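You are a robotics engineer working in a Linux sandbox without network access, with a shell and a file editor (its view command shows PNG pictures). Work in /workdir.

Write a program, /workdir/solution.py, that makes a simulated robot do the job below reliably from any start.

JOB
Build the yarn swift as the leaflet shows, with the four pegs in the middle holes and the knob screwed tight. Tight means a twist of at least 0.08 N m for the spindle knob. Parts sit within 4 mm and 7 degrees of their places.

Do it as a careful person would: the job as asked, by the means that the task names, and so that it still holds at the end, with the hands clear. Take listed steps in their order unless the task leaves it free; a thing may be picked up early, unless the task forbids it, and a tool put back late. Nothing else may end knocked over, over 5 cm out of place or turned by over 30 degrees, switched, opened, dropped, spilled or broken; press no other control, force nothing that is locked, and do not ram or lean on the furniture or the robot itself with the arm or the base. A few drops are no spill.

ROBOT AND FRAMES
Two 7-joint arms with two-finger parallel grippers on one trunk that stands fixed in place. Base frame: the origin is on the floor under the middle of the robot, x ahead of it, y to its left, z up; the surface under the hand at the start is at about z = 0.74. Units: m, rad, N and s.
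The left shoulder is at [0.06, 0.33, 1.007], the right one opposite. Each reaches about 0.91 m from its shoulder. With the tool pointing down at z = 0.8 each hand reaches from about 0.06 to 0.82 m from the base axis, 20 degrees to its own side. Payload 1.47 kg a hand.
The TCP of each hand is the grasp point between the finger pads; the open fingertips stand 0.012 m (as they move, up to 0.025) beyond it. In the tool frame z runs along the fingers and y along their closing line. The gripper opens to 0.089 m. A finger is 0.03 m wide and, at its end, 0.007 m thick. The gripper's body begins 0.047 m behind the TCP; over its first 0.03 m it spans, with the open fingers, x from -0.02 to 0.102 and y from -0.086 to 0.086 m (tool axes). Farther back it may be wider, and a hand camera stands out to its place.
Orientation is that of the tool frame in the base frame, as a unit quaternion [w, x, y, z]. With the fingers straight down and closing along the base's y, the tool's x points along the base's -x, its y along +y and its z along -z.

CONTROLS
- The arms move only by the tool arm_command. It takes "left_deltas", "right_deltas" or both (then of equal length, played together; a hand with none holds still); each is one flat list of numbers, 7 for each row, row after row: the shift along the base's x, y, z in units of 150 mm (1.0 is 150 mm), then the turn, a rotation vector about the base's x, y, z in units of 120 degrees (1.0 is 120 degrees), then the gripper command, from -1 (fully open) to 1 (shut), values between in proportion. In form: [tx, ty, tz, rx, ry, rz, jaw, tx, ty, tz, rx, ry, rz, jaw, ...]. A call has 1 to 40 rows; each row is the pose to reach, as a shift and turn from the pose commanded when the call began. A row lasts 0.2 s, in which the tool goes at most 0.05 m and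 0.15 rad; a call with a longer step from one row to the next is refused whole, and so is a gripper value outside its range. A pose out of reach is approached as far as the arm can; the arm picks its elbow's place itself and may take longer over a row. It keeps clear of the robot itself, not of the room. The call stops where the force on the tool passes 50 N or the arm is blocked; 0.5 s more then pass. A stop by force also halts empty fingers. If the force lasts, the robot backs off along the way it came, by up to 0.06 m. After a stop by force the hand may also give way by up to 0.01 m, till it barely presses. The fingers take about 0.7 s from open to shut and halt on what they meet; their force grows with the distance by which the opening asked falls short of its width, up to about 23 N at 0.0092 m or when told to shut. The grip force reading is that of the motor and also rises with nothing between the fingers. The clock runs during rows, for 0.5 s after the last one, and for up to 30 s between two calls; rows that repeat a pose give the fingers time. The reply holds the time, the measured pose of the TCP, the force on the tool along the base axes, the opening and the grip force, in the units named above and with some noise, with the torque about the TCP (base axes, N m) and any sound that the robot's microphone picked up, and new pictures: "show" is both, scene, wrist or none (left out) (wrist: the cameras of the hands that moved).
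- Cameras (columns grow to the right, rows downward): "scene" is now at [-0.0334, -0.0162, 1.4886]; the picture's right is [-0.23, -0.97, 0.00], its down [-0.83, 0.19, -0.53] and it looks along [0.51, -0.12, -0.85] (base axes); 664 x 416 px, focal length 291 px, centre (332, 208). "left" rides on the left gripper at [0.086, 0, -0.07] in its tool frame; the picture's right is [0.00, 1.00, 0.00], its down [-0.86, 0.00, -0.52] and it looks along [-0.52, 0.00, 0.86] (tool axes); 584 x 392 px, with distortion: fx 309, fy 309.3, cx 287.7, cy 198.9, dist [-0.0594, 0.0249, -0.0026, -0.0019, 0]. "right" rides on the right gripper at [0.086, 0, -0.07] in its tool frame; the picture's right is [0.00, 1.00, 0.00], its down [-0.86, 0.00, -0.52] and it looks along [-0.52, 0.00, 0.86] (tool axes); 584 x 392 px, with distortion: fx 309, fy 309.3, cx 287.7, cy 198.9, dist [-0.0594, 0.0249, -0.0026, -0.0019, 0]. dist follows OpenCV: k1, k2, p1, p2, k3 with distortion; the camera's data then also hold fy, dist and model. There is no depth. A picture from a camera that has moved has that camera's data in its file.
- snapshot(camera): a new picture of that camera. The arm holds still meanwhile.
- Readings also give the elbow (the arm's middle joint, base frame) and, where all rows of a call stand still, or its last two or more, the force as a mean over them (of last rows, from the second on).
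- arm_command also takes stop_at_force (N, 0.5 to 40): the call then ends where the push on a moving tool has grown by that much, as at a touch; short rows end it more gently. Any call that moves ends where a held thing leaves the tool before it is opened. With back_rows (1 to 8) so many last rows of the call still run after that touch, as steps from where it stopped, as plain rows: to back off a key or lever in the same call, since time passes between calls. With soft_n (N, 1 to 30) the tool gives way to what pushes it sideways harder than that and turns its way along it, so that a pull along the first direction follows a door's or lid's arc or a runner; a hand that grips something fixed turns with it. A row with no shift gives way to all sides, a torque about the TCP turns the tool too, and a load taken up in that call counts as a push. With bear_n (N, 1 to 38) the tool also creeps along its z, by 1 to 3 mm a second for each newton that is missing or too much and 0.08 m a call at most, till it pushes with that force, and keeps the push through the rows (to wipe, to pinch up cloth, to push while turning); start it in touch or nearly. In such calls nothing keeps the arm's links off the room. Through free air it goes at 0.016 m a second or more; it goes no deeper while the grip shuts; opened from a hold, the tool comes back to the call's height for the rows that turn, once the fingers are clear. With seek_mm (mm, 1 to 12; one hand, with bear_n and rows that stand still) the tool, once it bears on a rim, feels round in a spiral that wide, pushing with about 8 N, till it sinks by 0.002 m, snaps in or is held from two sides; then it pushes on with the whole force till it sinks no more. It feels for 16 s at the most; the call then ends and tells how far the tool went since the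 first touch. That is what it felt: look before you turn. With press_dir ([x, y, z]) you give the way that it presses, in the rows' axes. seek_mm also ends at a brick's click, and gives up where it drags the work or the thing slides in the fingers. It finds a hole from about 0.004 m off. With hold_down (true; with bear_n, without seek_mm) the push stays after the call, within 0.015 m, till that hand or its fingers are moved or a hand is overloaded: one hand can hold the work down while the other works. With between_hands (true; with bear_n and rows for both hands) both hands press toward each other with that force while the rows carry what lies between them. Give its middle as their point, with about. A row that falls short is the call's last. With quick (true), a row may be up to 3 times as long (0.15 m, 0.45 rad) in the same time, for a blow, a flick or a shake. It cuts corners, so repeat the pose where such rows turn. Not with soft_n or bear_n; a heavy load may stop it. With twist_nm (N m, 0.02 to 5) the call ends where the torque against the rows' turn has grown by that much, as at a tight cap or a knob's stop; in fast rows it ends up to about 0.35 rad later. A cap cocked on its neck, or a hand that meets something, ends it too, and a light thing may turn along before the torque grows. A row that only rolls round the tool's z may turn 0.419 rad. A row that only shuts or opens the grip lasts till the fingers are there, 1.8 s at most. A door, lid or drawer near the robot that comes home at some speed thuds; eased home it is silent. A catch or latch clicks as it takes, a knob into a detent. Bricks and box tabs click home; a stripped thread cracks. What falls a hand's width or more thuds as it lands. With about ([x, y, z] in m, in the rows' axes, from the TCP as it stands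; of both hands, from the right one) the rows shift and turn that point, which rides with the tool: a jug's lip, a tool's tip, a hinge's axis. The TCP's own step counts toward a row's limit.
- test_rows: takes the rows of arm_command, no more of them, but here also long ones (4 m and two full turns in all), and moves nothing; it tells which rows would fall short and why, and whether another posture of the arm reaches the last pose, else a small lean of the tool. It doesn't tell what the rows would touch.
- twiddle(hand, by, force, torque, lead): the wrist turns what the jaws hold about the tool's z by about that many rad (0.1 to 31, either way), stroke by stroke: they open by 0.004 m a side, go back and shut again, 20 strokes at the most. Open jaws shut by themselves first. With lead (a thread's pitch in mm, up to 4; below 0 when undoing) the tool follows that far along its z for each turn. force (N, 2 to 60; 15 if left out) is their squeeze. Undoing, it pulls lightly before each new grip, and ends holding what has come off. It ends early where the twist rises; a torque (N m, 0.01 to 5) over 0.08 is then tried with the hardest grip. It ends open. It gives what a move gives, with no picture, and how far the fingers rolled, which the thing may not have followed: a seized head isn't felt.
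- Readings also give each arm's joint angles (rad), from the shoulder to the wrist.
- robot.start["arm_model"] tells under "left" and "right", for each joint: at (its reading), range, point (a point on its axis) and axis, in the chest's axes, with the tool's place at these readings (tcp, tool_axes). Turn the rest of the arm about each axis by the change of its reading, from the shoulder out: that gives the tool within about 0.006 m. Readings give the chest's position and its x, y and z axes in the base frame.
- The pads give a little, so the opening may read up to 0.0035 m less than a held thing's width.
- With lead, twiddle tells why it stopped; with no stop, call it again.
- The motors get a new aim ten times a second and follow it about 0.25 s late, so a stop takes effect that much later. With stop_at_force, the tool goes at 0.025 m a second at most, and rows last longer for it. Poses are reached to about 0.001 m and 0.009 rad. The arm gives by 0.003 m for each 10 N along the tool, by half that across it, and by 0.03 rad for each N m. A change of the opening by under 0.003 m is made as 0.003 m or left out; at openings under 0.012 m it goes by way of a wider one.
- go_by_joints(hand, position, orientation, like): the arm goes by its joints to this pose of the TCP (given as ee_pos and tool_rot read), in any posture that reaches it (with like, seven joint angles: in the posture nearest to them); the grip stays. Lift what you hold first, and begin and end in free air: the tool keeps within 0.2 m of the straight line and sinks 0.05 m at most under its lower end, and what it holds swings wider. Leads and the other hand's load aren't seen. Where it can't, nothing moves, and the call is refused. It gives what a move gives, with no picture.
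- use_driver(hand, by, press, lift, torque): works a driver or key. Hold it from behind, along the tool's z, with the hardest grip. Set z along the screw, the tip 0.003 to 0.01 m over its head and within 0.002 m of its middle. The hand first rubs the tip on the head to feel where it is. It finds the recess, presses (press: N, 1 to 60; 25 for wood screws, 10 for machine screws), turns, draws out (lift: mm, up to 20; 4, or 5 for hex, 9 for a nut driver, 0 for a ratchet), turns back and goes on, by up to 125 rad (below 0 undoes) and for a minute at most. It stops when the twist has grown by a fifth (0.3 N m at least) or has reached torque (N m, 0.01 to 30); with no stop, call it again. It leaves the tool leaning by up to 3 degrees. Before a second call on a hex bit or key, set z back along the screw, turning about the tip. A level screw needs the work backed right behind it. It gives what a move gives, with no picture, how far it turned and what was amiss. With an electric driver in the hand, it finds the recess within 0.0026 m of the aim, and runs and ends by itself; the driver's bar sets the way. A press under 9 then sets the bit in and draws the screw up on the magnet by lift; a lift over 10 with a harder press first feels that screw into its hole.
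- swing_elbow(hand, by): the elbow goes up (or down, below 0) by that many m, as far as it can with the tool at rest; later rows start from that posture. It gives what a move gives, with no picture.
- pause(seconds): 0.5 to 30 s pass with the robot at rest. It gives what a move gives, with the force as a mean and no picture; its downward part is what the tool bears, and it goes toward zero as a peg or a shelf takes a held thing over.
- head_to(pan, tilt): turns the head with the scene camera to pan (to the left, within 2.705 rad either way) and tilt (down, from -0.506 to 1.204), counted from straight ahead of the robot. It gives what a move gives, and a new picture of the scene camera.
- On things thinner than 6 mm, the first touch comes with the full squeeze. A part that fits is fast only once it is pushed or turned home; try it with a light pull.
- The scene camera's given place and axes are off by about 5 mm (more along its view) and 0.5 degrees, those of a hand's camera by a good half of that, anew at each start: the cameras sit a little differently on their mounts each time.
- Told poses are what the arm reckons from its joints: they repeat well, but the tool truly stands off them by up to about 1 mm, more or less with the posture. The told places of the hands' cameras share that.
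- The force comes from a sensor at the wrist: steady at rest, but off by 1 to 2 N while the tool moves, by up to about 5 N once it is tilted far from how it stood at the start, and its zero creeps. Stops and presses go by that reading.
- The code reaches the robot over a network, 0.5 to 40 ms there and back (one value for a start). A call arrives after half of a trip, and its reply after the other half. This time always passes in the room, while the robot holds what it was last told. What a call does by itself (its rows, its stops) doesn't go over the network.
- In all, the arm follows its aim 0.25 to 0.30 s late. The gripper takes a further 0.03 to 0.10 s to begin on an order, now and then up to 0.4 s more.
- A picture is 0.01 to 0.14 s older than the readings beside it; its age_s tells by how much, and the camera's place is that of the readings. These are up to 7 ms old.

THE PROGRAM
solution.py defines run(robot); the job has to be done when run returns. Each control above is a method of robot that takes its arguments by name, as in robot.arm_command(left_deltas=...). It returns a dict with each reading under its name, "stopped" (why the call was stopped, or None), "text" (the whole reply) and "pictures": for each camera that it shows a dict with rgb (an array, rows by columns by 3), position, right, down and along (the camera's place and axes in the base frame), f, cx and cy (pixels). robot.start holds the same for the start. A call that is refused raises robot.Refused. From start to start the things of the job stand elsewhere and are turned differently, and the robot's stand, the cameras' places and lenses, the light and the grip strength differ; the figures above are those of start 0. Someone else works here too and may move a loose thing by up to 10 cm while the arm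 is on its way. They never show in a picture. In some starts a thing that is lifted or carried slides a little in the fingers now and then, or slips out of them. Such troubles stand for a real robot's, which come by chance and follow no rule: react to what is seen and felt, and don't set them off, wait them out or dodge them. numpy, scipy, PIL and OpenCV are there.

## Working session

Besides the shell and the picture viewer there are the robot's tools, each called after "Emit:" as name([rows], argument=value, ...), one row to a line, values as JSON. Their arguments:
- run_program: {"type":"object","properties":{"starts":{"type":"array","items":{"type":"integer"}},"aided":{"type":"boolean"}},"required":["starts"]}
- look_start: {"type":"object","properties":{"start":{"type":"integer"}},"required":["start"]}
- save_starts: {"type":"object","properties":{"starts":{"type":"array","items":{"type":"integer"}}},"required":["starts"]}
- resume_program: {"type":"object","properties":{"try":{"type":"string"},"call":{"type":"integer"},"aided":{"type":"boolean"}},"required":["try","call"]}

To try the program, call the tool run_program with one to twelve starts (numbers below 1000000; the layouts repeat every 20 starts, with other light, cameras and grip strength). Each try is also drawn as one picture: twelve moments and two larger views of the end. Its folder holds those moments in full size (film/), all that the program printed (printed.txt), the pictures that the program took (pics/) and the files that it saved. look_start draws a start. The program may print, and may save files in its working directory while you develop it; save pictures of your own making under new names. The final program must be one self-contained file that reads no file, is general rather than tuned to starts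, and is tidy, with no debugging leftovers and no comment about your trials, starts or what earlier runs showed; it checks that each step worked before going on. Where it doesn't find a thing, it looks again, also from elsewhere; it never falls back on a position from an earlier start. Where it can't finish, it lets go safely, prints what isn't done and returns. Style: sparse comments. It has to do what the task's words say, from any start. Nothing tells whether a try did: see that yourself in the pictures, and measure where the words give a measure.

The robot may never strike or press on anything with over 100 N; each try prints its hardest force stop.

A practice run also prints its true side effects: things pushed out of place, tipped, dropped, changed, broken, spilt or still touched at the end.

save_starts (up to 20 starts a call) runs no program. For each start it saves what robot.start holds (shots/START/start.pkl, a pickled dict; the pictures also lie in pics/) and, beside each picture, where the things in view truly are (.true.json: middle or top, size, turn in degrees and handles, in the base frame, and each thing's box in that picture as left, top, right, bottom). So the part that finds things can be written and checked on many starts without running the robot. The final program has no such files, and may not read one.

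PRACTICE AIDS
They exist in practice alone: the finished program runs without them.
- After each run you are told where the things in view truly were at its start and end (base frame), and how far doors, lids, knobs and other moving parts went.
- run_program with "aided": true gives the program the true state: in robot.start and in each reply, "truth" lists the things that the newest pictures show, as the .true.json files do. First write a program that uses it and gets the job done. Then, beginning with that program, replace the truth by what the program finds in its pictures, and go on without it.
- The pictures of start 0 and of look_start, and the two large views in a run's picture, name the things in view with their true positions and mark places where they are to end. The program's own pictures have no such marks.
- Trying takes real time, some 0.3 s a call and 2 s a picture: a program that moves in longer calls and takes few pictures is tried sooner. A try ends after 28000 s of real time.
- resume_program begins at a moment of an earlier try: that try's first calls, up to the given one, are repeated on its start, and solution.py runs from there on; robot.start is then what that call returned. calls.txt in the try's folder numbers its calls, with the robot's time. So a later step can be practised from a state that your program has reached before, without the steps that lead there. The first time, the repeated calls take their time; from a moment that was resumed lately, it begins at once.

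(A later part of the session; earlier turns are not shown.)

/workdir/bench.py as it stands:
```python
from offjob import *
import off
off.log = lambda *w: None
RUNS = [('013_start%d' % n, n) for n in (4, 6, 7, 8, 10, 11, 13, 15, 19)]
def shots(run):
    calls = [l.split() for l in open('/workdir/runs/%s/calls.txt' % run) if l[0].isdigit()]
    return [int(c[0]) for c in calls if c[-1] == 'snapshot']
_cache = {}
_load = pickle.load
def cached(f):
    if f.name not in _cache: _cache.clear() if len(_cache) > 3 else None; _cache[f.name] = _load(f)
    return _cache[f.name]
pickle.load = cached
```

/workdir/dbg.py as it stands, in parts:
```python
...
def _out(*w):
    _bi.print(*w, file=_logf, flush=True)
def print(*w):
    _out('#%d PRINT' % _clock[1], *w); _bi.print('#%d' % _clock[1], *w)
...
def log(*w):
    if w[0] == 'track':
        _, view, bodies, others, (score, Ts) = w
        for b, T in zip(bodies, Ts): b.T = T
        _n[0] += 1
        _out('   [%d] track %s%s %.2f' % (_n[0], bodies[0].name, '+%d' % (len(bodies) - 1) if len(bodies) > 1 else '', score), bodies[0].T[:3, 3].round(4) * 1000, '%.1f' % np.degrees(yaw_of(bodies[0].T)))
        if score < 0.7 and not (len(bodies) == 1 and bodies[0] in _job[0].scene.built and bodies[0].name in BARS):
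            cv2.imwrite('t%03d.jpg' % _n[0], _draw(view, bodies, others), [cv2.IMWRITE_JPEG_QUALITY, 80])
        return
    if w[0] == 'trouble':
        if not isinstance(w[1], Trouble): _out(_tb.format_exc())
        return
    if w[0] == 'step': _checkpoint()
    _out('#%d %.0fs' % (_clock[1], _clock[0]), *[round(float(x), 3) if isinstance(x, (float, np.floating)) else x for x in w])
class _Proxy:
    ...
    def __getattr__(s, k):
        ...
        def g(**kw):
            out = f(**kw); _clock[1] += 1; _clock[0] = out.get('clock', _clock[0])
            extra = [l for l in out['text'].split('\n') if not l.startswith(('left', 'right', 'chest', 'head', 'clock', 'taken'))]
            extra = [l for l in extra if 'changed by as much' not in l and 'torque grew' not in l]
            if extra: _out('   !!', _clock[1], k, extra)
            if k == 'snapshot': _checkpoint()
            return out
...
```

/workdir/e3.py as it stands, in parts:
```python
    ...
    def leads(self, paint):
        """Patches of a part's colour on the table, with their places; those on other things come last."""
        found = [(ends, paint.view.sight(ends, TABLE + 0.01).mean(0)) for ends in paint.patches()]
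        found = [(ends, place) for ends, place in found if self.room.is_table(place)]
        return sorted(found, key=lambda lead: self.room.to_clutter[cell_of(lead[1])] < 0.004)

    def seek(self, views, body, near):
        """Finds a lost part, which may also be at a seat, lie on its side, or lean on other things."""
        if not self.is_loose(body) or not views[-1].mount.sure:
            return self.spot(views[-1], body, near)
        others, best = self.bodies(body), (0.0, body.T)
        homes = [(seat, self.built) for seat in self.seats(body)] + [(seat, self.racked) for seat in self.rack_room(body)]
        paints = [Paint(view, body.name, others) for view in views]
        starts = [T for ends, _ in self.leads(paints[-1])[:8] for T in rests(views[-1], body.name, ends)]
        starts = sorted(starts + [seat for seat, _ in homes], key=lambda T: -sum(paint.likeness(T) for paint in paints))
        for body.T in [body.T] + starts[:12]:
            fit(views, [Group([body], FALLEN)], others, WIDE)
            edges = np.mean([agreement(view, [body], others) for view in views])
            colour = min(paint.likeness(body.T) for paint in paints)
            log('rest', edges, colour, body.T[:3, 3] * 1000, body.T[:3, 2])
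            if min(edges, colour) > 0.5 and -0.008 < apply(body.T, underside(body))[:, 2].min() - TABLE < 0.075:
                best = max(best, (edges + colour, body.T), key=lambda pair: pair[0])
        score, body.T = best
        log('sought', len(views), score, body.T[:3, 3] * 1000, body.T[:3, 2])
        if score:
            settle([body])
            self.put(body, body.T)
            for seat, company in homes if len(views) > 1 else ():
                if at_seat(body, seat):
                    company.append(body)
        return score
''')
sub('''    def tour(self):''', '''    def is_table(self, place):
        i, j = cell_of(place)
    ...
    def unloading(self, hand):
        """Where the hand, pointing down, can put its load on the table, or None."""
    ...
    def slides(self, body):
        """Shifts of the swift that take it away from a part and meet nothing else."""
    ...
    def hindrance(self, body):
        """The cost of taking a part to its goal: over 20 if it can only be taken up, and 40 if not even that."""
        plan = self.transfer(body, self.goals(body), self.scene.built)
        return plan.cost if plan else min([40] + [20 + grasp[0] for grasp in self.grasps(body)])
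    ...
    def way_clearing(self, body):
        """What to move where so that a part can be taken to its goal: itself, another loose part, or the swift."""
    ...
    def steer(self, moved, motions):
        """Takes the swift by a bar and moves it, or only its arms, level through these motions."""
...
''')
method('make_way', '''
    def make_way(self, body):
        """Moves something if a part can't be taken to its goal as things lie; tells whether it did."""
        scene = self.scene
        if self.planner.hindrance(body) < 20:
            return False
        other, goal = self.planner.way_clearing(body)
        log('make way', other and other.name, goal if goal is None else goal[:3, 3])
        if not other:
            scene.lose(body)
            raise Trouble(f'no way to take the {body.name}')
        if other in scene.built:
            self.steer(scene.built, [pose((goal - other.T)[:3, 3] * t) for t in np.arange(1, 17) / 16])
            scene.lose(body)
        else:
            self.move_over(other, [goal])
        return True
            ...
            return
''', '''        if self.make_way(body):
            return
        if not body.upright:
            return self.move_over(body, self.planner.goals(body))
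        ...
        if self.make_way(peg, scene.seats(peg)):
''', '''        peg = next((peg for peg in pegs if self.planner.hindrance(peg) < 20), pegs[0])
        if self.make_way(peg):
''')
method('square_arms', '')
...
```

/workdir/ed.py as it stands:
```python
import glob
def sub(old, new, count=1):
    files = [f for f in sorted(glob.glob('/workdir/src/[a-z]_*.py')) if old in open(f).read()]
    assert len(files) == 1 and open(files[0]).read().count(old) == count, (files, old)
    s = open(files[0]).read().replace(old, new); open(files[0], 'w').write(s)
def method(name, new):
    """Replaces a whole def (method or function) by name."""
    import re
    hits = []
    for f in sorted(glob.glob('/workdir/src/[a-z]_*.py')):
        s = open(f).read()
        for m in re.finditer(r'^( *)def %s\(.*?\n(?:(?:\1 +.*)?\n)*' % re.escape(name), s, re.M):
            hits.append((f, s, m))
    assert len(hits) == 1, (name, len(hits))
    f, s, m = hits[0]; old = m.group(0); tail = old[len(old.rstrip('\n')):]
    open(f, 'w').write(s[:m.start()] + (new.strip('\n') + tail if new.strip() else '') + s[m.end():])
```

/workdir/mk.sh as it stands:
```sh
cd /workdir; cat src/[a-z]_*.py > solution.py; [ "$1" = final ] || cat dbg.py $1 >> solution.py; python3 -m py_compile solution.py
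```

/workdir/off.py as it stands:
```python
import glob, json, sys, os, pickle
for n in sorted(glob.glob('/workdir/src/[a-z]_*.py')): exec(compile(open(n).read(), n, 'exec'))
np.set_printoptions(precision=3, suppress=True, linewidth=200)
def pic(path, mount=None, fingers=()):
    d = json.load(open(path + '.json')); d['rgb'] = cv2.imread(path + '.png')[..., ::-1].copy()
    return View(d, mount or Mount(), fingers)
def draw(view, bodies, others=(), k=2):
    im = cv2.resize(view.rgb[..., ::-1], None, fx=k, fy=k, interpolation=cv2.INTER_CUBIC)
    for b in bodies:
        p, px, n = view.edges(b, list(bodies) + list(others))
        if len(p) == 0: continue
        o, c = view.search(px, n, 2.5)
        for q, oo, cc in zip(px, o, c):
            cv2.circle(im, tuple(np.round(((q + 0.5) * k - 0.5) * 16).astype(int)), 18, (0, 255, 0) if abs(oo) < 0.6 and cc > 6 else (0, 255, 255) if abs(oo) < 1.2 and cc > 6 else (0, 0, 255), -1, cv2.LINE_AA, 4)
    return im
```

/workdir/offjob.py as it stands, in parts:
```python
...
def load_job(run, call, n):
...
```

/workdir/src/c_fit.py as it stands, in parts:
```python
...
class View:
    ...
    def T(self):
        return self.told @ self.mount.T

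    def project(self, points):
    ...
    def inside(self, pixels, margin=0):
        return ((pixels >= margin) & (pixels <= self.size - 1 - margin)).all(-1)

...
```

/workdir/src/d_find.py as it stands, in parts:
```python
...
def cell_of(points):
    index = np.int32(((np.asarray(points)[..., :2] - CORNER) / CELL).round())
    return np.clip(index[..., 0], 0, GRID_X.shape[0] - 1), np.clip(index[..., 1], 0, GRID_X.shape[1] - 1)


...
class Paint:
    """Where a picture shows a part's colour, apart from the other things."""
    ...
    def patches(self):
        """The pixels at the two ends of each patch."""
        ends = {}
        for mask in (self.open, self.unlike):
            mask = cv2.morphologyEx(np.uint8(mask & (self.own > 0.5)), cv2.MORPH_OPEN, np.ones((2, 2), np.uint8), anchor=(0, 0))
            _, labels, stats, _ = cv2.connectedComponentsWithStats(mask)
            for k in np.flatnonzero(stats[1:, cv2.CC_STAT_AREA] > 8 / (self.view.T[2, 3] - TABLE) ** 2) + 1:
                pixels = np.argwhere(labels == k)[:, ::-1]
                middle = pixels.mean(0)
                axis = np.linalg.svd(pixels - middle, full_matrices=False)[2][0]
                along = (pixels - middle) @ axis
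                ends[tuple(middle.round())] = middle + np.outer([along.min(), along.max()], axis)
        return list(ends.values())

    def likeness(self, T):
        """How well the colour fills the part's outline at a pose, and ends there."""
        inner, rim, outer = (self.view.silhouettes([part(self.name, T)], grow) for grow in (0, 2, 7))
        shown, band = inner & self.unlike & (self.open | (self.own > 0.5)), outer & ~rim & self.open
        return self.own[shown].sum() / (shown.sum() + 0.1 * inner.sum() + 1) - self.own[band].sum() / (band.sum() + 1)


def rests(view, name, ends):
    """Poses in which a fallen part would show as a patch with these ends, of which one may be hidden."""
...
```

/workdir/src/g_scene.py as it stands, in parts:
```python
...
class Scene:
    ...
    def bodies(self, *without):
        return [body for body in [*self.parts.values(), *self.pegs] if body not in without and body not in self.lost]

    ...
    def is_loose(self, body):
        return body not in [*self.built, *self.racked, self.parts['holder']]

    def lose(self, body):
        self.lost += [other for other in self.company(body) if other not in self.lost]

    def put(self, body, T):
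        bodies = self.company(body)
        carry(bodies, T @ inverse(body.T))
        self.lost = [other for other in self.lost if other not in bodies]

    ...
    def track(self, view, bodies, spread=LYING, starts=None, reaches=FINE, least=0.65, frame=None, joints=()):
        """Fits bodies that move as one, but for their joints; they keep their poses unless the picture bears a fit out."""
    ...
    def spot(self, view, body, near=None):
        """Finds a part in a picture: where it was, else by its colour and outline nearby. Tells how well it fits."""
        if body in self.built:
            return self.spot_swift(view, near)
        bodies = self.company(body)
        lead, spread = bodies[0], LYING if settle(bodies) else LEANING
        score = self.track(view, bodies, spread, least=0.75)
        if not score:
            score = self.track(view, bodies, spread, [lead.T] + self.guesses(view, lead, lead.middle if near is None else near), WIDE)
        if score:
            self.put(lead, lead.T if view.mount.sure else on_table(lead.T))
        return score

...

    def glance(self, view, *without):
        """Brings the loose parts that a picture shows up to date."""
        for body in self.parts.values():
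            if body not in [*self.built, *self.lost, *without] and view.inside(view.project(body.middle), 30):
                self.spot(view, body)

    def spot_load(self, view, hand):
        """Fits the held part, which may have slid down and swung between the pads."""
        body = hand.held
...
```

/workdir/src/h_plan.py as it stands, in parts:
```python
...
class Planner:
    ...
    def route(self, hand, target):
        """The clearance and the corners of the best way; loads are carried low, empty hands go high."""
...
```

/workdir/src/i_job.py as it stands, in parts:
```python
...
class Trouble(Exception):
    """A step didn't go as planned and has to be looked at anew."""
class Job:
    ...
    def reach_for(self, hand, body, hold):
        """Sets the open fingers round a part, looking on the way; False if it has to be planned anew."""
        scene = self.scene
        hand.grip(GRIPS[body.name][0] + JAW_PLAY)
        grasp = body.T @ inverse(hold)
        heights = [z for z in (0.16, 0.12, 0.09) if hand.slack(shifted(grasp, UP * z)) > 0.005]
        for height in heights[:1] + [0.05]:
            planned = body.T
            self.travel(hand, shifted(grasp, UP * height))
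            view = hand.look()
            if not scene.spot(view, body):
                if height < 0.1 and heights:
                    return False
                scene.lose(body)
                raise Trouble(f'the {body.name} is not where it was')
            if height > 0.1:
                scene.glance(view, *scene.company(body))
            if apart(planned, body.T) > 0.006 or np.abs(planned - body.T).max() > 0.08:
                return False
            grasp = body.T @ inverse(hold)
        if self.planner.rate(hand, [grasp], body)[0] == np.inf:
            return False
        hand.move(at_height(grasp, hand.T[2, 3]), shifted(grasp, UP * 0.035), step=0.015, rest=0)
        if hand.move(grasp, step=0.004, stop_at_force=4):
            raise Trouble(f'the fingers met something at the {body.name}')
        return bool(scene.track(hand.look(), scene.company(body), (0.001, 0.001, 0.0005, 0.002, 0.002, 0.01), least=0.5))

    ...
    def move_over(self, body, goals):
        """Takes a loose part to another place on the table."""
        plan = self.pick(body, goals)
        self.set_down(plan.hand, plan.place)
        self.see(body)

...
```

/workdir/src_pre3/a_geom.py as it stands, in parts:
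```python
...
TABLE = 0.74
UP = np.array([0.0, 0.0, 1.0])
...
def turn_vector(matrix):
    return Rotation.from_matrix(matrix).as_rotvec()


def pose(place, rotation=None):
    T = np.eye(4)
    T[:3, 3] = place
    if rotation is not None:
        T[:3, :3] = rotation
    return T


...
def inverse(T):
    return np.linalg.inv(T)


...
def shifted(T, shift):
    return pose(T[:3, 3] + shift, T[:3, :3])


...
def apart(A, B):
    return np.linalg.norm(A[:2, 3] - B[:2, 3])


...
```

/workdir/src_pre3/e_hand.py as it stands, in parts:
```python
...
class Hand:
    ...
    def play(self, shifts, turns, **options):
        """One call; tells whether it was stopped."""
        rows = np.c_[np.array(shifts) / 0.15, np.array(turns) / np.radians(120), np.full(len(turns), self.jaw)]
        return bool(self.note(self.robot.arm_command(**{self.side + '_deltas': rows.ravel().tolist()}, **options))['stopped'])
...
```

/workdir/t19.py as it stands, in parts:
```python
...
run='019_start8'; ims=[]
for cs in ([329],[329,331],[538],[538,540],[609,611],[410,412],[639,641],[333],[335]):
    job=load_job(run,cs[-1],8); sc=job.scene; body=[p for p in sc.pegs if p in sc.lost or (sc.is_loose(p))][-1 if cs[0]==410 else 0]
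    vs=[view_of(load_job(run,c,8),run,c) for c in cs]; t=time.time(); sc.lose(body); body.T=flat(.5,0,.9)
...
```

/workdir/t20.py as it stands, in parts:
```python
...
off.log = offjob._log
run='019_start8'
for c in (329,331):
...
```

View /workdir/v/a.png

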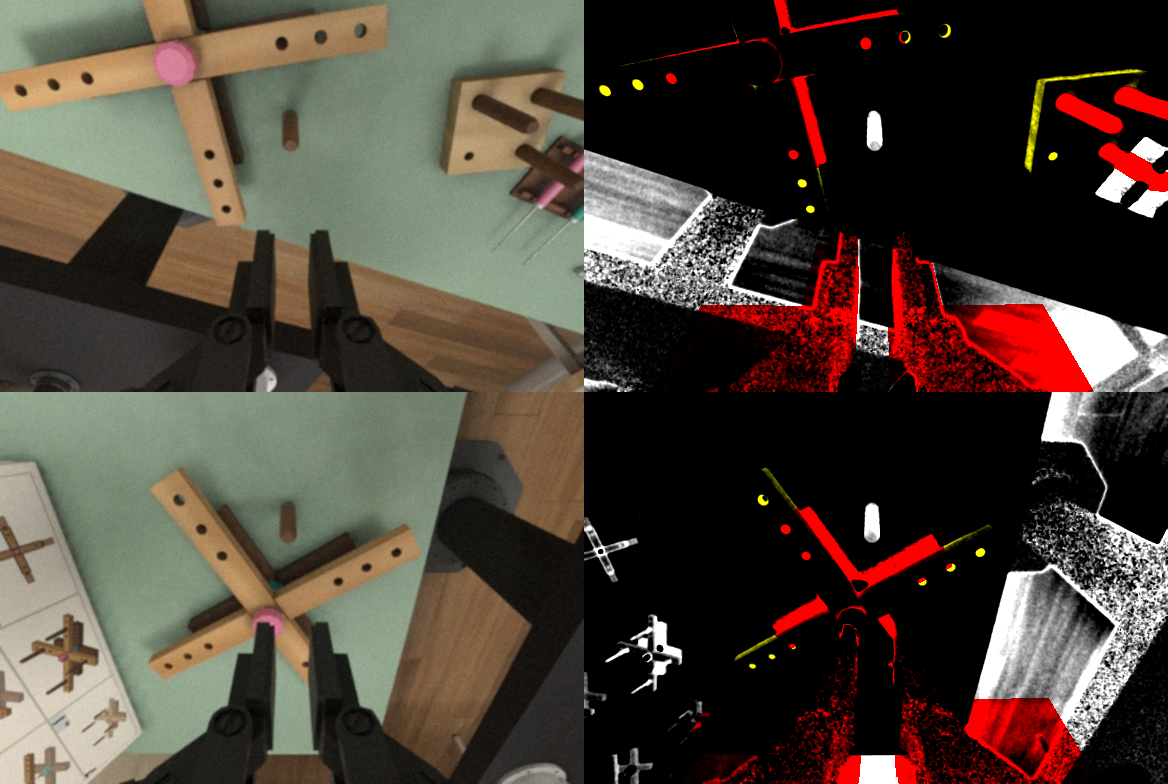

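```bash
cd /workdir && python3 - <<'EOF'
from ed import *
sub("> 8 / (self.view.T[2, 3] - TABLE) ** 2", "> 14 / (self.view.T[2, 3] - TABLE) ** 2")
sub('''        starts = [T for ends, _ in self.leads(paints[-1])[:8] for T in rests(views[-1], body.name, ends)]
        starts = sorted(starts + [seat for seat, _ in homes], key=lambda T: -sum(paint.likeness(T) for paint in paints))
        for body.T in [body.T] + starts[:12]:
''', '''        starts = [body.T] + [seat for seat, _ in homes]
        for k, (ends, _) in enumerate(self.leads(paints[-1])[:6]):
            ranked = sorted(rests(views[-1], body.name, ends), key=lambda T: -sum(paint.likeness(T) for paint in paints))
            starts += ranked[:8 if k < 2 else 4]
        for body.T in starts:
''')
sub("-0.008 < apply", "-0.015 < apply")
EOF
sed -i 's/\[410,412\],/[410],/; s/,\[333\],\[335\]/,[337],[432,434]/; s/\[-1 if cs\[0\]==410 else 0\]/[-1 if cs[0]==410 else 0]; body=next((p for p in sc.pegs if sc.is_loose(p) and p not in sc.lost),body)/' t19.py; python3 t19.py | grep -v "^rest\|^seated" | cut -c1-150
```

```text
sought 1 1.6892782418518273 [ 552.304 -223.596  734.854] [-0.007 -0.     1.   ]
[329] 1.6892782418518273 1.6751537322998047
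sought 2 1.6449229040288318 [ 553.437 -223.098  738.885] [-0.001  0.003  1.   ]
[329, 331] 1.6449229040288318 0.714618444442749
sought 1 1.7632088632417613 [566.723 -92.098 761.06 ] [ 0.462  0.869 -0.177]
[538] 1.7632088632417613 0.5898377895355225
sought 2 1.5276531742220327 [568.243 -91.126 764.615] [ 0.456  0.865 -0.209]
[538, 540] 1.5276531742220327 1.3732173442840576
sought 2 1.644922538243557 [568.43  -91.162 763.893] [ 0.455  0.867 -0.201]
[609, 611] 1.644922538243557 1.2778947353363037
sought 1 1.6930848884301226 [ 546.571 -333.922  745.896] [-0.793  0.609 -0.026]
[410] 1.6930848884301226 0.8984742164611816
sought 2 1.651419594846275 [ 695.461 -262.412  748.285] [-0.553  0.833 -0.023]
[639, 641] 1.651419594846275 1.272855281829834
sought 1 1.3917440820633162 [ 635.877 -599.644  808.937] [-0.739 -0.028 -0.673]
[337] 1.3917440820633162 1.582280158996582
sought 2 1.7186842057672813 [ 481.654 -318.937  749.451] [ 0.387  0.921 -0.033]
[432, 434] 1.7186842057672813 1.1468510627746582
```

View /workdir/v/a.png

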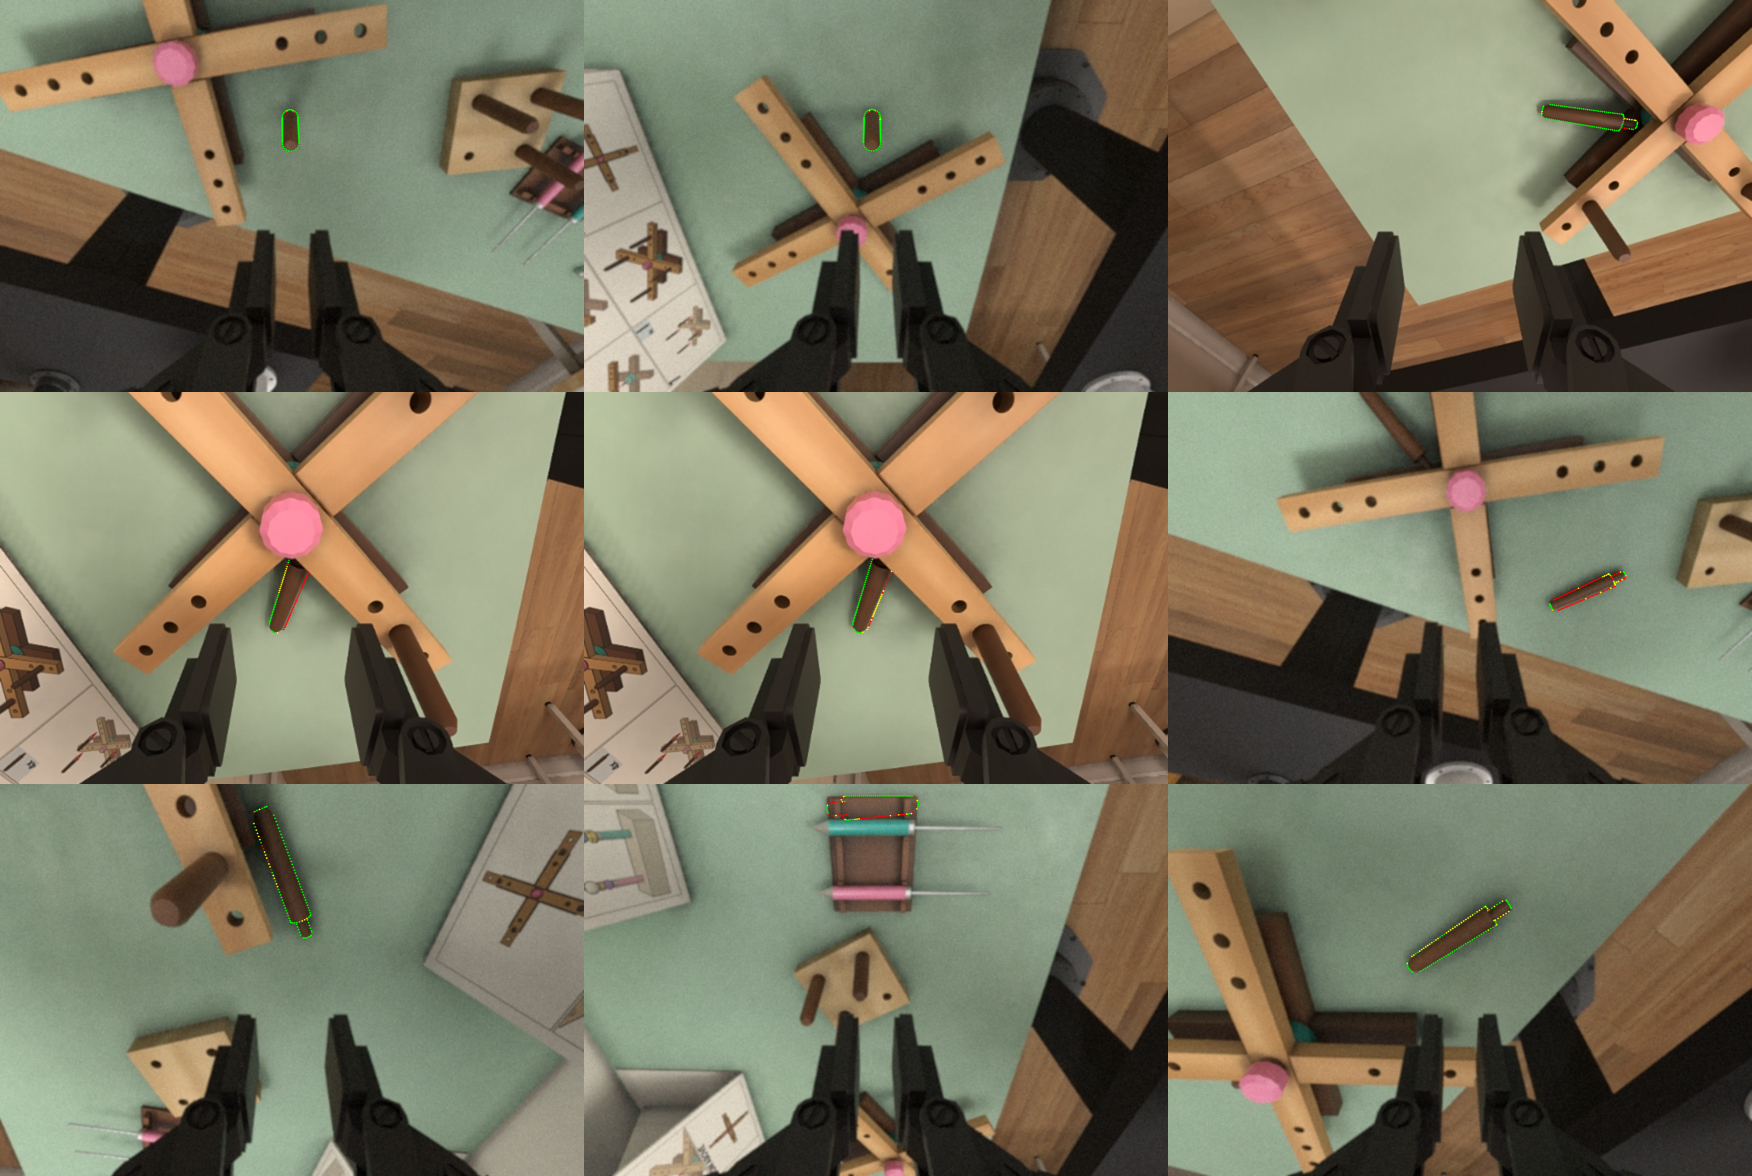

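```bash
cd /workdir && cat > t21.py <<'EOF'
from bench import *
import offjob, time, sys
off.log = offjob._log
run='019_start8'
for c in (613,643,414,311):
    job=load_job(run,c,8); sc=job.scene; body=next(p for p in sc.pegs if sc.is_loose(p) and p not in sc.lost); P=job.planner
    t=time.time(); print(c,P.hindrance(body),len(list(P.slides(body))),time.time()-t)
    o,T=P.way_clearing(body); print(o and o.name, o and (T-o.T)[:3,3], time.time()-t)
    if o: sc.put(o,T); print(P.hindrance(body))
job=load_job(run,634,8); t=time.time(); h=job.hands[1]; T=job.planner.unloading(h); print(T@inverse(h.hold),time.time()-t); print(job.planner.route(h,shifted(T@inverse(h.hold),UP*0.03))[0])
EOF
python3 t21.py
```

```text
613 40 13 0.059210777282714844
spindle foot [ 0.    -0.025  0.   ] 4.212806940078735
0.6168059902440912Traceback (most recent call last):
  File "/workdir/t21.py", line 6, in <module>
    job=load_job(run,c,8); sc=job.scene; body=next(p for p in sc.pegs if sc.is_loose(p) and p not in sc.lost); P=job.planner
                                              ~~~~^^^^^^^^^^^^^^^^^^^^^^^^^^^^^^^^^^^^^^^^^^^^^^^^^^^^^^^^^^^
StopIteration
```

```bash
cd /workdir && sed -i 's/for c in (613,643,414,311)/for c in (641,414,311)/; s/body=next(p for p in sc.pegs if sc.is_loose(p) and p not in sc.lost); P/body=next(p for p in sc.pegs if sc.is_loose(p) and (p not in sc.lost or c==641)); P/' t21.py && python3 t21.py
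```

```text
641 40 19 0.13116145133972168
spindle foot [-0.04  -0.069 -0.   ] 9.282890558242798
0.3618823617027963
414 0.109138004039594 0 0.09164309501647949
None None 1.2907347679138184
311 0.0026357758483594607 0 0.09395503997802734
None None 0.6062726974487305
[[ 1.    -0.     0.     0.533]
 [-0.    -1.    -0.     0.121]
 [ 0.     0.    -1.     0.767]
 [ 0.     0.     0.     1.   ]] 0.17826008796691895
0.020635787105081196
```

```bash
cd /workdir && cat > inj.py <<'EOF'

_follow = Hand.follow
def _inj_follow(self, poses, **o):
    if self.held and INJ and len(poses) > 6 and not o and apart(poses[0], poses[-1]) > 0.03:
        hit = [i for i in INJ if i[0] == self.held.name]
        if hit:
            INJ.remove(hit[0])
            if hit[0][1] >= 0:
                k = min(int(len(poses) * hit[0][1]), 34); poses = poses[:k + 5]
                _out('INJECT drop', self.held.name, poses[min(k, len(poses) - 1)][:3, 3])
                self.jaw = np.where(np.arange(len(poses)) >= k, float(1 - 2 * (self.opening + 0.006) / 0.089), 1.0)
                self.play([T[:3, 3] - self.T[:3, 3] for T in poses], [turn_vector(T[:3, :3] @ self.T[:3, :3].T) for T in poses])
                self.jaw = 1.0; self.play(np.zeros((2, 3)), np.zeros((2, 3)))
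                return True
    return _follow(self, poses, **o)
Hand.follow = _inj_follow
EOF
sed -i "s/    if w\[0\] == 'trouble':/    if w[0] == 'rest' or w[0] == 'seated' and np.abs(w[2]).max() > 15: return\n    if w[0] == 'trouble':/" dbg.py
sed -i "s/extra = \[l for l in extra if 'changed by as much' not in l and 'torque grew' not in l\]/extra = [l for l in extra if 'changed by as much' not in l and 'torque grew' not in l and 'so far' not in l]/" dbg.py
cat > lg.sh <<'EOF'
grep -v "track.* 0\.[789]\|track.* 1.00\| hold .* 0\.[789][0-9]* \[\| miss \| knob \[\| twist \| site \| head \[" runs/$1/log.txt | cut -c1-170
EOF
(echo "_RESUME=('015_start8', 283); INJ=[('peg',0.6),('peg',-1),('peg',0.1),('peg',-1),('peg',0.45),('peg',0.6),('peg',-1),('peg',0.7)]"; cat inj.py) > x3.py && sh mk.sh x3.py
```

```text
(no output)
```

Emit:
resume_program(try="015_start8", call=283)

```text
start 8: the program ran to its end; ended at 942 s after 232 calls; force stops 0; side effects: none; picture: runs/020_start8/film.png
truly, at the start (base frame, m): spindle foot middle [0.658, -0.136, 0.772], turned 130.0 degrees; cross foot middle [0.542, -0.291, 0.749], turned 2.0 degrees; spacer ring middle [0.459, -0.389, 0.75], turned -4.0 degrees; swift arm middle [0.609, 0.042, 0.748], turned -174.0 degrees; swift arm middle [0.58, 0.148, 0.748], turned 3.0 degrees; yarn peg middle [0.588, -0.409, 0.792], turned -61.0 degrees; yarn peg middle [0.615, -0.458, 0.792], turned -61.0 degrees; yarn peg middle [0.637, -0.382, 0.792], turned -61.0 degrees; yarn peg middle [0.664, -0.431, 0.792], turned -61.0 degrees; spindle knob middle [0.521, -0.441, 0.751], turned -139.0 degrees; pen blank middle [0.573, -0.527, 0.762], turned -90.0 degrees; pen blank middle [0.573, -0.583, 0.762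], turned -90.0 degrees; pen rest middle [0.604, -0.555, 0.75], turned -90.0 degrees; peg holder middle [0.626, -0.42, 0.751], turned -61.0 degrees; end knob middle [0.504, -0.695, 0.747], turned -90.0 degrees; end knob middle [0.504, -0.755, 0.747], turned -90.0 degrees
truly, at the end (base frame, m): spindle foot middle [0.572, -0.121, 0.772], turned -148.0 degrees; cross foot middle [0.571, -0.121, 0.749], turned -58.0 degrees; swift arm middle [0.572, -0.121, 0.786], turned -149.0 degrees; swift arm middle [0.572, -0.121, 0.786], turned -59.0 degrees; yarn peg middle [0.548, -0.208, 0.747], turned 7.0 degrees; yarn peg middle [0.515, -0.027, 0.824], turned -14.0 degrees; yarn peg middle [0.477, -0.177, 0.824], turned -4.0 degrees; yarn peg middle [0.568, -0.264, 0.748], turned -179.0 degrees; spindle knob middle [0.572, -0.121, 0.806], turned 19.0 degrees; pen blank middle [0.573, -0.527, 0.762], turned -90.0 degrees; pen blank middle [0.573, -0.583, 0.762], turned -90.0 degrees; pen rest middle [0.604, -0.555, 0.75], turned -90.0 degrees; peg holder middle [0.626, -0.42, 0.751], turned -61.0 degrees
#296 set a peg: the peg slipped out of the fingers
#339 set a peg: the peg slipped out of the fingers
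#382 set a peg: the peg slipped out of the fingers
#403 set a peg: the peg slipped out of the fingers
#450 set a peg: the fingers met something at the peg
#451 set a peg: no way to take the peg
#479 set a peg: the fingers met something at the peg
#480 set a peg: no way to take the peg
#512 set a peg: the fingers met something at the peg
#513 set a peg: no way to take the peg
#515 Not done: find the peg; set a peg; check the swift
```

```bash
cd /workdir && sh lg.sh 020_start8
```

```text
#283 0s step set a peg
#283 0s plan peg 0.005 right [ 0.59 -0.41  0.83] 2.852 0.001
INJECT drop peg [ 0.54 -0.15  0.9 ]
#296 PRINT set a peg: the peg slipped out of the fingers
#296 516s step let go
#298 519s step find the peg
#300 520s sought 1 1.516 [ 560.09 -157.47  749.86] [ 0.13 -0.99  0.01]
#302 525s sought 2 1.534 [ 572.22 -249.79  747.48] [-0.15  0.99 -0.01]
#304 532s step set a peg
#304 532s plan peg 0.003 right [ 0.62 -0.46  0.83] 2.86 0.001
#321 559s lowered -0.568 [-0.1  0.7  0.3] False
#325 563s seated peg [-0.91  0.96 -2.49] 0.193 -0.009
#325 563s step set a peg
#325 563s plan peg 0.008 right [ 0.64 -0.38  0.83] 2.856 0.006
INJECT drop peg [ 0.64 -0.38  0.87]
#339 PRINT set a peg: the peg slipped out of the fingers
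#339 583s step let go
#341 586s step find the peg
#343 588s sought 1 1.83 [ 640.08 -383.5   741.59] [-0.01 -0.03  1.  ]
#345 593s sought 2 1.83 [ 640.18 -381.22  746.  ] [-0.01 -0.03  1.  ]
#345 593s seated peg [ 1.72  0.96 -1.7 ] 1.754 0.011
#347 600s step set a peg
#347 600s plan peg 0.016 right [ 0.64 -0.38  0.83] 2.592 0.031
   [27] track peg 0.65 [ 638.7 -382.   770.4] 29.0
   [29] track peg 0.69 [ 477.8 -179.3  835.1] 76.0
#360 617s hold peg 0.691 [-1.05  2.52 80.06] [ 0.05 -0.19  0.  ] 0.156
#364 626s lowered -0.508 [0.2 0.3 0.3] False
#368 631s seated peg [-0.2   1.19 -1.85] 0.348 0.3
#368 631s step set a peg
#368 631s plan peg 0.006 right [ 0.67 -0.43  0.83] 2.853 0.003
INJECT drop peg [ 0.65 -0.34  0.89]
#382 PRINT set a peg: the peg slipped out of the fingers
#382 650s step let go
#384 653s step find the peg
#386 654s sought 1 1.735 [ 665.03 -359.5   745.76] [-0.07  1.   -0.06]
#388 660s sought 2 1.718 [ 665.22 -357.64  749.16] [-0.06  1.   -0.04]
#390 666s step set a peg
#390 666s plan peg 0.191 right [ 0.66 -0.31  0.77] -1.507 0.0
   [46] track peg 0.65 [ 665.1 -359.4  747.7] 93.5
   [47] track peg 0.65 [ 665.1 -359.4  747.7] 93.5
   [48] track peg 0.67 [ 665.2 -360.3  748.1] 93.5
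   [49] track peg 0.56 [ 665.9 -359.8  773.4] 93.5
   [50] track peg 0.69 [ 665.9 -360.1  774.1] 93.6
#401 680s hold peg 0.686 [-51.28   1.11  18.98] [-0.05  2.69 -0.12] 0.378
INJECT drop peg [ 0.64 -0.27  0.87]
#403 PRINT set a peg: the peg slipped out of the fingers
#403 686s step let go
#405 689s step find the peg
#407 695s sought 1 1.679 [ 633.12 -491.1   817.82] [-0.56 -0.59 -0.58]
#409 701s sought 2 0.0 [ 633.12 -491.1   817.82] [-0.56 -0.59 -0.58]
#413 712s sought 1 1.458 [ 691.32 -459.43  763.31] [-0.36 -0.81  0.46]
#415 718s sought 2 0.0 [ 691.32 -459.43  763.31] [-0.36 -0.81  0.46]
#417 725s sought 1 1.46 [ 692.12 -460.01  763.22] [-0.36 -0.81  0.46]
#419 730s sought 2 0.0 [ 692.12 -460.01  763.22] [-0.36 -0.81  0.46]
#421 736s sought 1 1.652 [ 567.8  -310.51  741.61] [0.03 1.   0.06]
   [57] track holder 0.61 [ 628.6 -421.   740. ] 28.1
   [58] track holder 0.61 [ 628.7 -420.2  740.4] 27.6
#423 741s sought 2 1.637 [ 569.46 -310.54  747.53] [ 0.01  1.   -0.03]
#425 748s step set a peg
#425 748s plan peg 0.923 right [ 0.57 -0.26  0.77] -1.578 0.0
   [61] track peg 0.64 [ 569.1 -311.1  747.7] 89.4
   [62] track peg 0.64 [ 569.1 -311.1  747.7] 89.4
#430 754s plan peg 0.79 right [ 0.57 -0.26  0.77] -1.581 0.0
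   [65] track peg 0.64 [ 569.2 -311.1  747.8] 89.3
   [66] track peg 0.64 [ 569.2 -311.1  747.8] 89.3
#436 765s plan peg 0.962 right [ 0.57 -0.26  0.77] -1.581 0.0
   [69] track peg 0.57 [ 569.2 -311.4  747.7] 89.2
   [70] track peg 0.57 [ 569.2 -311.4  747.7] 89.2
#442 775s plan peg 0.913 right [ 0.57 -0.26  0.77] -1.581 0.0
#450 PRINT set a peg: the fingers met something at the peg
#450 790s step let go
#451 791s step set a peg
#451 791s make way None None
#451 PRINT set a peg: no way to take the peg
#451 791s step let go
#452 796s step find the peg
#454 799s sought 1 1.673 [ 626.37 -493.98  820.72] [-0.56 -0.55 -0.62]
#456 805s sought 2 0.0 [ 626.37 -493.98  820.72] [-0.56 -0.55 -0.62]
#460 816s sought 1 1.361 [ 679.71 -580.98  844.89] [ 0.07  0.84 -0.54]
#462 822s sought 2 0.0 [ 679.71 -580.98  844.89] [ 0.07  0.84 -0.54]
#464 828s sought 1 1.299 [ 682.83 -534.    812.23] [ 0.04  0.83 -0.55]
#466 834s sought 2 0.0 [ 682.83 -534.    812.23] [ 0.04  0.83 -0.55]
#468 840s sought 1 1.673 [ 568.01 -310.05  741.22] [0.04 0.99 0.1 ]
#470 846s sought 2 1.481 [ 569.2  -310.54  746.44] [ 0.    1.   -0.05]
#472 852s step set a peg
#472 852s plan peg 1.006 right [ 0.57 -0.26  0.77] -1.575 0.0
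#479 PRINT set a peg: the fingers met something at the peg
#479 862s step let go
#480 864s step set a peg
#480 864s make way None None
#480 PRINT set a peg: no way to take the peg
#480 864s step let go
#481 869s step find the peg
#483 872s sought 1 1.668 [ 620.76 -506.99  806.82] [-0.54 -0.56 -0.63]
#485 877s sought 2 0.0 [ 620.76 -506.99  806.82] [-0.54 -0.56 -0.63]
#489 886s sought 1 1.676 [ 568.73 -311.27  745.88] [ 0.01  1.   -0.03]
#491 891s sought 2 1.648 [ 569.19 -311.08  746.88] [ 0.01  1.   -0.01]
#493 898s step set a peg
#493 898s plan peg 0.93 right [ 0.57 -0.26  0.77] -1.582 0.0
   [93] track peg 0.64 [ 568.9 -311.4  747.8] 89.3
   [94] track peg 0.64 [ 568.9 -311.4  747.8] 89.3
#498 905s plan peg 0.955 right [ 0.57 -0.26  0.77] -1.581 0.0
   [97] track peg 0.64 [ 569.1 -311.6  747.6] 89.4
   [98] track peg 0.64 [ 569.1 -311.6  747.6] 89.4
#504 916s plan peg 0.951 right [ 0.57 -0.26  0.77] -1.582 0.0
   [101] track peg 0.65 [ 569.1 -311.8  747.7] 89.4
   [102] track peg 0.65 [ 569.1 -311.8  747.7] 89.4
#512 PRINT set a peg: the fingers met something at the peg
#512 930s step let go
#513 932s step set a peg
#513 932s make way None None
#513 PRINT set a peg: no way to take the peg
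#513 932s step let go
#514 938s step take the left hand away
#514 938s step take the right hand away
#515 PRINT Not done: find the peg; set a peg; check the swift
wall 615 s, cpu 82 s
```

```bash
cd /workdir && cat > e4.py <<'EOF'
from ed import *
sub('''        score = self.track(view, bodies, spread, least=0.75)
        if not score:
''', '''        score = self.track(view, bodies, spread, least=0.55 if lead.name == 'peg' else 0.75)
        if not score:
''')
sub('''                best = max(best, (edges + colour, body.T), key=lambda pair: pair[0])
''', '''                best = max(best, (edges + colour - 0.5 * self.room.is_taken(body.middle), body.T), key=lambda pair: pair[0])
''')
sub("key=lambda lead: self.room.to_clutter[cell_of(lead[1])] < 0.004)", "key=lambda lead: self.room.is_taken(lead[1]))")
sub('''    def tour(self):''', '''    def is_taken(self, place):
        return self.to_clutter[cell_of(place)] < 0.006

    def tour(self):''')
method('glance', '''
    def glance(self, view, *without):
        """Brings the loose parts that a picture shows up to date; a lying peg that doesn't show has rolled off."""
        for body in self.bodies(*self.built, *self.racked, *without):
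            if view.inside(view.project(body.middle), 30) and not self.spot(view, body) and body.name == 'peg':
                if Paint(view, 'peg', self.bodies(body)).open[tuple(np.int32(view.project(body.middle))[::-1])]:
                    self.lose(body)
''')
method('make_way', '''
    def choose(self, bodies):
        """The first of the parts that can be taken to its goal; None if something was moved to make way for one."""
        scene = self.scene
        for body in bodies:
            if self.planner.hindrance(body) < 20:
                return body
            other, goal = self.planner.way_clearing(body)
            log('make way', other and other.name, goal if goal is None else goal[:3, 3])
            if other in scene.built:
                self.steer(scene.built, [pose((goal - other.T)[:3, 3] * t) for t in np.arange(1, 17) / 16])
                return scene.lose(body)
            if other:
                return self.move_over(other, [goal])
        scene.lose(bodies[0])
        raise Trouble(f'no way to take the {bodies[0].name}')
''')
sub('''        if self.make_way(body):
            return
        if not body.upright:''', '''        if not self.choose([body]):
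            return
        if not body.upright:''')
sub('''        peg = next((peg for peg in pegs if self.planner.hindrance(peg) < 20), pegs[0])
        if self.make_way(peg):
''', '''        if not (peg := self.choose(pegs)):
''')
sub('''            raise Trouble(f'the fingers met something at the {body.name}')''', '''            scene.lose(body)
            raise Trouble(f'the fingers met something at the {body.name}')''')
EOF
python3 e4.py && sh mk.sh x3.py
```

```text
(no output)
```

Emit:
resume_program(try="015_start8", call=283)

```text
start 8: the program ran to its end; ended at 1100 s after 281 calls; force stops 0; side effects: none; picture: runs/021_start8/film.png
truly, at the start (base frame, m): spindle foot middle [0.658, -0.136, 0.772], turned 130.0 degrees; cross foot middle [0.542, -0.291, 0.749], turned 2.0 degrees; spacer ring middle [0.459, -0.389, 0.75], turned -4.0 degrees; swift arm middle [0.609, 0.042, 0.748], turned -174.0 degrees; swift arm middle [0.58, 0.148, 0.748], turned 3.0 degrees; yarn peg middle [0.588, -0.409, 0.792], turned -61.0 degrees; yarn peg middle [0.615, -0.458, 0.792], turned -61.0 degrees; yarn peg middle [0.637, -0.382, 0.792], turned -61.0 degrees; yarn peg middle [0.664, -0.431, 0.792], turned -61.0 degrees; spindle knob middle [0.521, -0.441, 0.751], turned -139.0 degrees; pen blank middle [0.573, -0.527, 0.762], turned -90.0 degrees; pen blank middle [0.573, -0.583, 0.762], turned -90.0 degrees; pen rest middle [0.604, -0.555, 0.75], turned -90.0 degrees; peg holder middle [0.626, -0.42, 0.751], turned -61.0 degrees; end knob middle [0.504, -0.695, 0.747], turned -90.0 degrees; end knob middle [0.504, -0.755, 0.747], turned -90.0 degrees
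truly, at the end (base frame, m): spindle foot middle [0.547, -0.078, 0.772], turned -147.0 degrees; cross foot middle [0.547, -0.078, 0.749], turned -57.0 degrees; swift arm middle [0.547, -0.077, 0.786], turned -148.0 degrees; swift arm middle [0.547, -0.077, 0.786], turned -57.0 degrees; yarn peg middle [0.454, -0.136, 0.824], turned 93.0 degrees; yarn peg middle [0.598, -0.428, 0.769], turned 37.0 degrees; yarn peg middle [0.487, 0.015, 0.824], turned -12.0 degrees; yarn peg middle [0.607, -0.17, 0.824], turned 138.0 degrees; spindle knob middle [0.547, -0.078, 0.806], turned 20.0 degrees; pen blank middle [0.573, -0.527, 0.762], turned -90.0 degrees; end knob middle [0.504, -0.695, 0.747], turned -90.0 degrees; pen blank middle [0.573, -0.583, 0.762], turned -90.0 degrees; pen rest middle [0.604, -0.555, 0.75], turned -90.0 degrees; peg holder middle [0.628, -0.426, 0.751], turned -57.0 degrees
#296 set a peg: the peg slipped out of the fingers
#339 set a peg: the peg slipped out of the fingers
#373 set a peg: the peg is not where it was
#384 set a peg: no way to take the peg
#406 set a peg: no way to take the peg
#442 set a peg: the peg slipped out of the fingers
#481 set a peg: the peg slipped out of the fingers
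#511 set a peg: no way to take the peg
#522 set a peg: no way to take the peg
#523 set a peg: no way to take the peg
#535 set a peg: no way to take the peg
#536 set a peg: no way to take the peg
#548 set a peg: no way to take the peg
#549 set a peg: no way to take the peg
#562 set a peg: no way to take the peg
#564 Not done: set a peg; check the swift
```

```bash
cd /workdir && sh lg.sh 021_start8 | head -130
```

```text
#283 0s step set a peg
#283 0s plan peg 0.005 right [ 0.59 -0.41  0.83] 2.852 0.001
INJECT drop peg [ 0.54 -0.15  0.9 ]
#296 PRINT set a peg: the peg slipped out of the fingers
#296 515s step let go
#298 518s step find the peg
#300 519s sought 1 1.478 [ 471.71 -378.06  746.24] [ 0.99 -0.1   0.03]
#302 524s sought 2 1.597 [ 471.65 -374.63  748.98] [ 0.99 -0.15 -0.02]
#304 532s step set a peg
#304 532s plan peg 1.359 right [ 0.52 -0.38  0.77] 2.991 0.0
   [9] track peg 0.68 [ 469.8 -374.3  748.1] -8.5
#321 558s lowered -0.94 [-3.1  1.4 -1.9] False
#325 565s seated peg [-1.65  0.11 -3.15] 0.322 -0.295
#325 565s step set a peg
#325 565s plan peg 0.003 right [ 0.62 -0.46  0.83] 2.853 0.001
INJECT drop peg [ 0.62 -0.46  0.9 ]
#339 PRINT set a peg: the peg slipped out of the fingers
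#339 584s step let go
#341 587s step find the peg
#343 588s sought 1 1.782 [ 598.36 -459.64  742.64] [-0.03  0.41  0.91]
#345 594s sought 2 0.0 [ 598.36 -459.64  742.64] [-0.03  0.41  0.91]
#349 606s sought 1 1.404 [ 690.49 -457.59  761.51] [-0.35 -0.82  0.46]
#351 612s sought 2 0.0 [ 690.49 -457.59  761.51] [-0.35 -0.82  0.46]
#353 620s sought 1 1.437 [ 691.24 -459.89  763.15] [-0.39 -0.81  0.44]
#355 625s sought 2 0.0 [ 691.24 -459.89  763.15] [-0.39 -0.81  0.44]
#357 631s sought 1 1.501 [ 641.15 -469.02  817.5 ] [-0.7   0.68 -0.22]
#359 638s sought 2 1.55 [ 619.08 -460.7   757.86] [-0.23  0.46  0.86]
#359 638s seated peg [ 1.2  -2.73 10.33] 30.625 -69.608
#361 644s step set a peg
#361 644s plan peg 0.009 right [ 0.6  -0.42  0.83] -3.065 0.535
   [32] track peg 0.02 [ 617.6 -461.1  756.2] 139.0
#369 654s plan peg 0.009 right [ 0.6  -0.42  0.83] -3.065 0.536
   [33] track peg 0.30 [ 623.5 -461.8  756. ] 138.6
   [34] track peg 0.27 [ 623.7 -462.1  756. ] 138.5
#373 PRINT set a peg: the peg is not where it was
#373 662s step let go
#373 662s step find the peg
#375 664s sought 1 1.69 [ 618.12 -464.65  746.69] [-0.51  0.85  0.12]
#377 669s sought 2 1.604 [ 623.67 -466.75  772.36] [-0.53  0.84 -0.05]
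#379 676s step set a peg
#379 676s plan peg 1.353 right [ 0.58 -0.4   0.79] 2.134 1.036
#384 PRINT set a peg: no way to take the peg
#384 682s step let go
#385 684s step set a peg
#385 684s make way peg [0.47 0.16 0.75]
#385 684s plan peg 1.923 right [ 0.61 -0.44  0.79] 2.126 0.037
   [43] track peg 0.49 [ 624.6 -470.3  770.2] 121.5
   [44] track peg 0.49 [ 624.6 -470.2  770.2] 121.5
#391 710s plan peg 1.88 right [ 0.61 -0.44  0.79] 2.123 0.035
   [47] track peg 0.53 [ 624.6 -470.3  770.5] 121.6
   [48] track peg 0.59 [ 624.6 -470.3  770.5] 121.6
#396 714s plan peg 1.886 right [ 0.61 -0.44  0.79] 2.122 0.035
   [51] track peg 0.46 [ 624.6 -470.   770.1] 121.6
   [52] track peg 0.46 [ 624.6 -470.   770.1] 121.6
#401 718s plan peg 1.863 right [ 0.61 -0.44  0.79] 2.123 0.034
   [55] track peg 0.55 [ 624.5 -469.9  770.1] 121.6
#406 PRINT set a peg: no way to take the peg
#406 723s step let go
#407 725s step set a peg
#407 725s make way None None
#407 725s plan peg 0.005 right [ 0.64 -0.39  0.83] 2.922 0.003
#424 757s lowered -0.532 [0.  0.2 0.4] False
#428 762s seated peg [-1.19  0.87 -2.7 ] 0.328 -0.17
#428 762s step set a peg
#428 762s make way None None
#428 762s plan peg 0.004 right [ 0.67 -0.44  0.83] 2.923 0.006
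INJECT drop peg [ 0.65 -0.34  0.89]
#442 PRINT set a peg: the peg slipped out of the fingers
#442 791s step let go
#444 794s step find the peg
#446 796s sought 1 1.647 [ 659.73 -226.58  745.18] [-0.78 -0.62 -0.02]
#448 802s sought 2 1.593 [ 660.51 -225.81  750.68] [-0.79 -0.62 -0.04]
#450 810s step set a peg
#450 810s make way None None
#450 810s make way spindle foot [ 0.55 -0.08  0.74]
   [78] track peg 0.45 [ 619.5 -464.5  768.8] 122.9
   [79] track peg 0.45 [ 619.6 -464.6  768.8] 122.9
   [80] track peg 0.59 [ 660.4 -226.2  747.9] -141.6
#462 844s step find the peg
#464 849s sought 1 1.762 [ 659.43 -225.21  740.55] [-0.78 -0.63  0.04]
   [87] track peg 0.51 [ 622.3 -469.3  769.4] 123.4
   [88] track peg 0.51 [ 622.3 -469.3  769.4] 123.4
#466 853s sought 2 1.75 [ 660.13 -226.29  747.85] [-0.78 -0.62 -0.03]
#468 860s step set a peg
#468 860s make way None None
#468 860s plan peg 0.605 right [ 0.6  -0.27  0.77] 0.67 0.0
INJECT drop peg [ 0.6 -0.2  0.9]
   !! 480 arm_command ['heard: thud']
#481 PRINT set a peg: the peg slipped out of the fingers
#481 893s step let go
#483 896s step find the peg
#485 898s sought 1 1.729 [ 507.81 -251.39  746.67] [ 0.29  0.96 -0.02]
   [98] track peg 0.00 [ 622.9 -469.6  768.7] 122.8
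   [99] track peg 0.00 [ 622.9 -469.6  768.7] 122.8
#487 905s sought 2 1.676 [ 507.97 -252.02  747.35] [ 0.29  0.96 -0.02]
#490 915s step set a peg
#490 915s plan peg 0.385 right [ 0.52 -0.2   0.77] -1.87 0.0
   [101] track holder 0.59 [ 629.1 -428.9  740.2] 32.1
   [102] track holder 0.52 [ 629.1 -428.9  740.2] 32.1
   [103] track peg 0.39 [ 619.3 -464.9  767.8] 122.7
   [104] track peg 0.58 [ 619.2 -464.7  767.8] 122.7
   [106] track peg 0.66 [ 507.  -252.9  748.4] 72.8
#507 941s lowered -1.363 [ 0.5 -0.3  2.6] False
#511 948s seated peg [-1.42 -0.32 -3.44] 0.883 0.108
   [115] track peg 0.00 [ 622.9 -469.6  768.7] 122.8
   [116] track peg 0.00 [ 622.9 -469.6  768.7] 122.8
#511 948s step set a peg
#511 948s make way None None
#511 PRINT set a peg: no way to take the peg
#511 948s step let go
#511 948s step find the peg
#513 958s sought 1 1.704 [ 617.41 -466.68  747.22] [-0.51  0.85  0.13]
#515 963s sought 2 1.646 [ 622.84 -467.06  770.05] [-0.53  0.85 -0.03]
#517 970s step set a peg
#517 970s plan peg 2.344 right [ 0.58 -0.4   0.79] -1.01 0.016
   [121] track peg 0.36 [ 624.2 -468.8  769.9] 122.0
   [122] track peg 0.36 [ 624.2 -468.8  769.9] 122.0
#522 PRINT set a peg: no way to take the peg
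#522 977s step let go
#523 979s step set a peg
#523 979s make way None None
#523 PRINT set a peg: no way to take the peg
#523 979s step let go
#524 987s step find the peg
#526 992s sought 1 1.711 [ 617.21 -467.26  747.62] [-0.5   0.86  0.14]
#528 996s sought 2 1.663 [ 622.81 -467.    770.59] [-0.53  0.85 -0.05]
#530 1003s step set a peg
#530 1003s make way peg [ 0.55 -0.29  0.75]
#530 1003s plan peg 1.466 right [ 0.6  -0.42  0.79] 2.13 0.03
   [127] track peg 0.61 [ 623.8 -470.   769.6] 121.9
```

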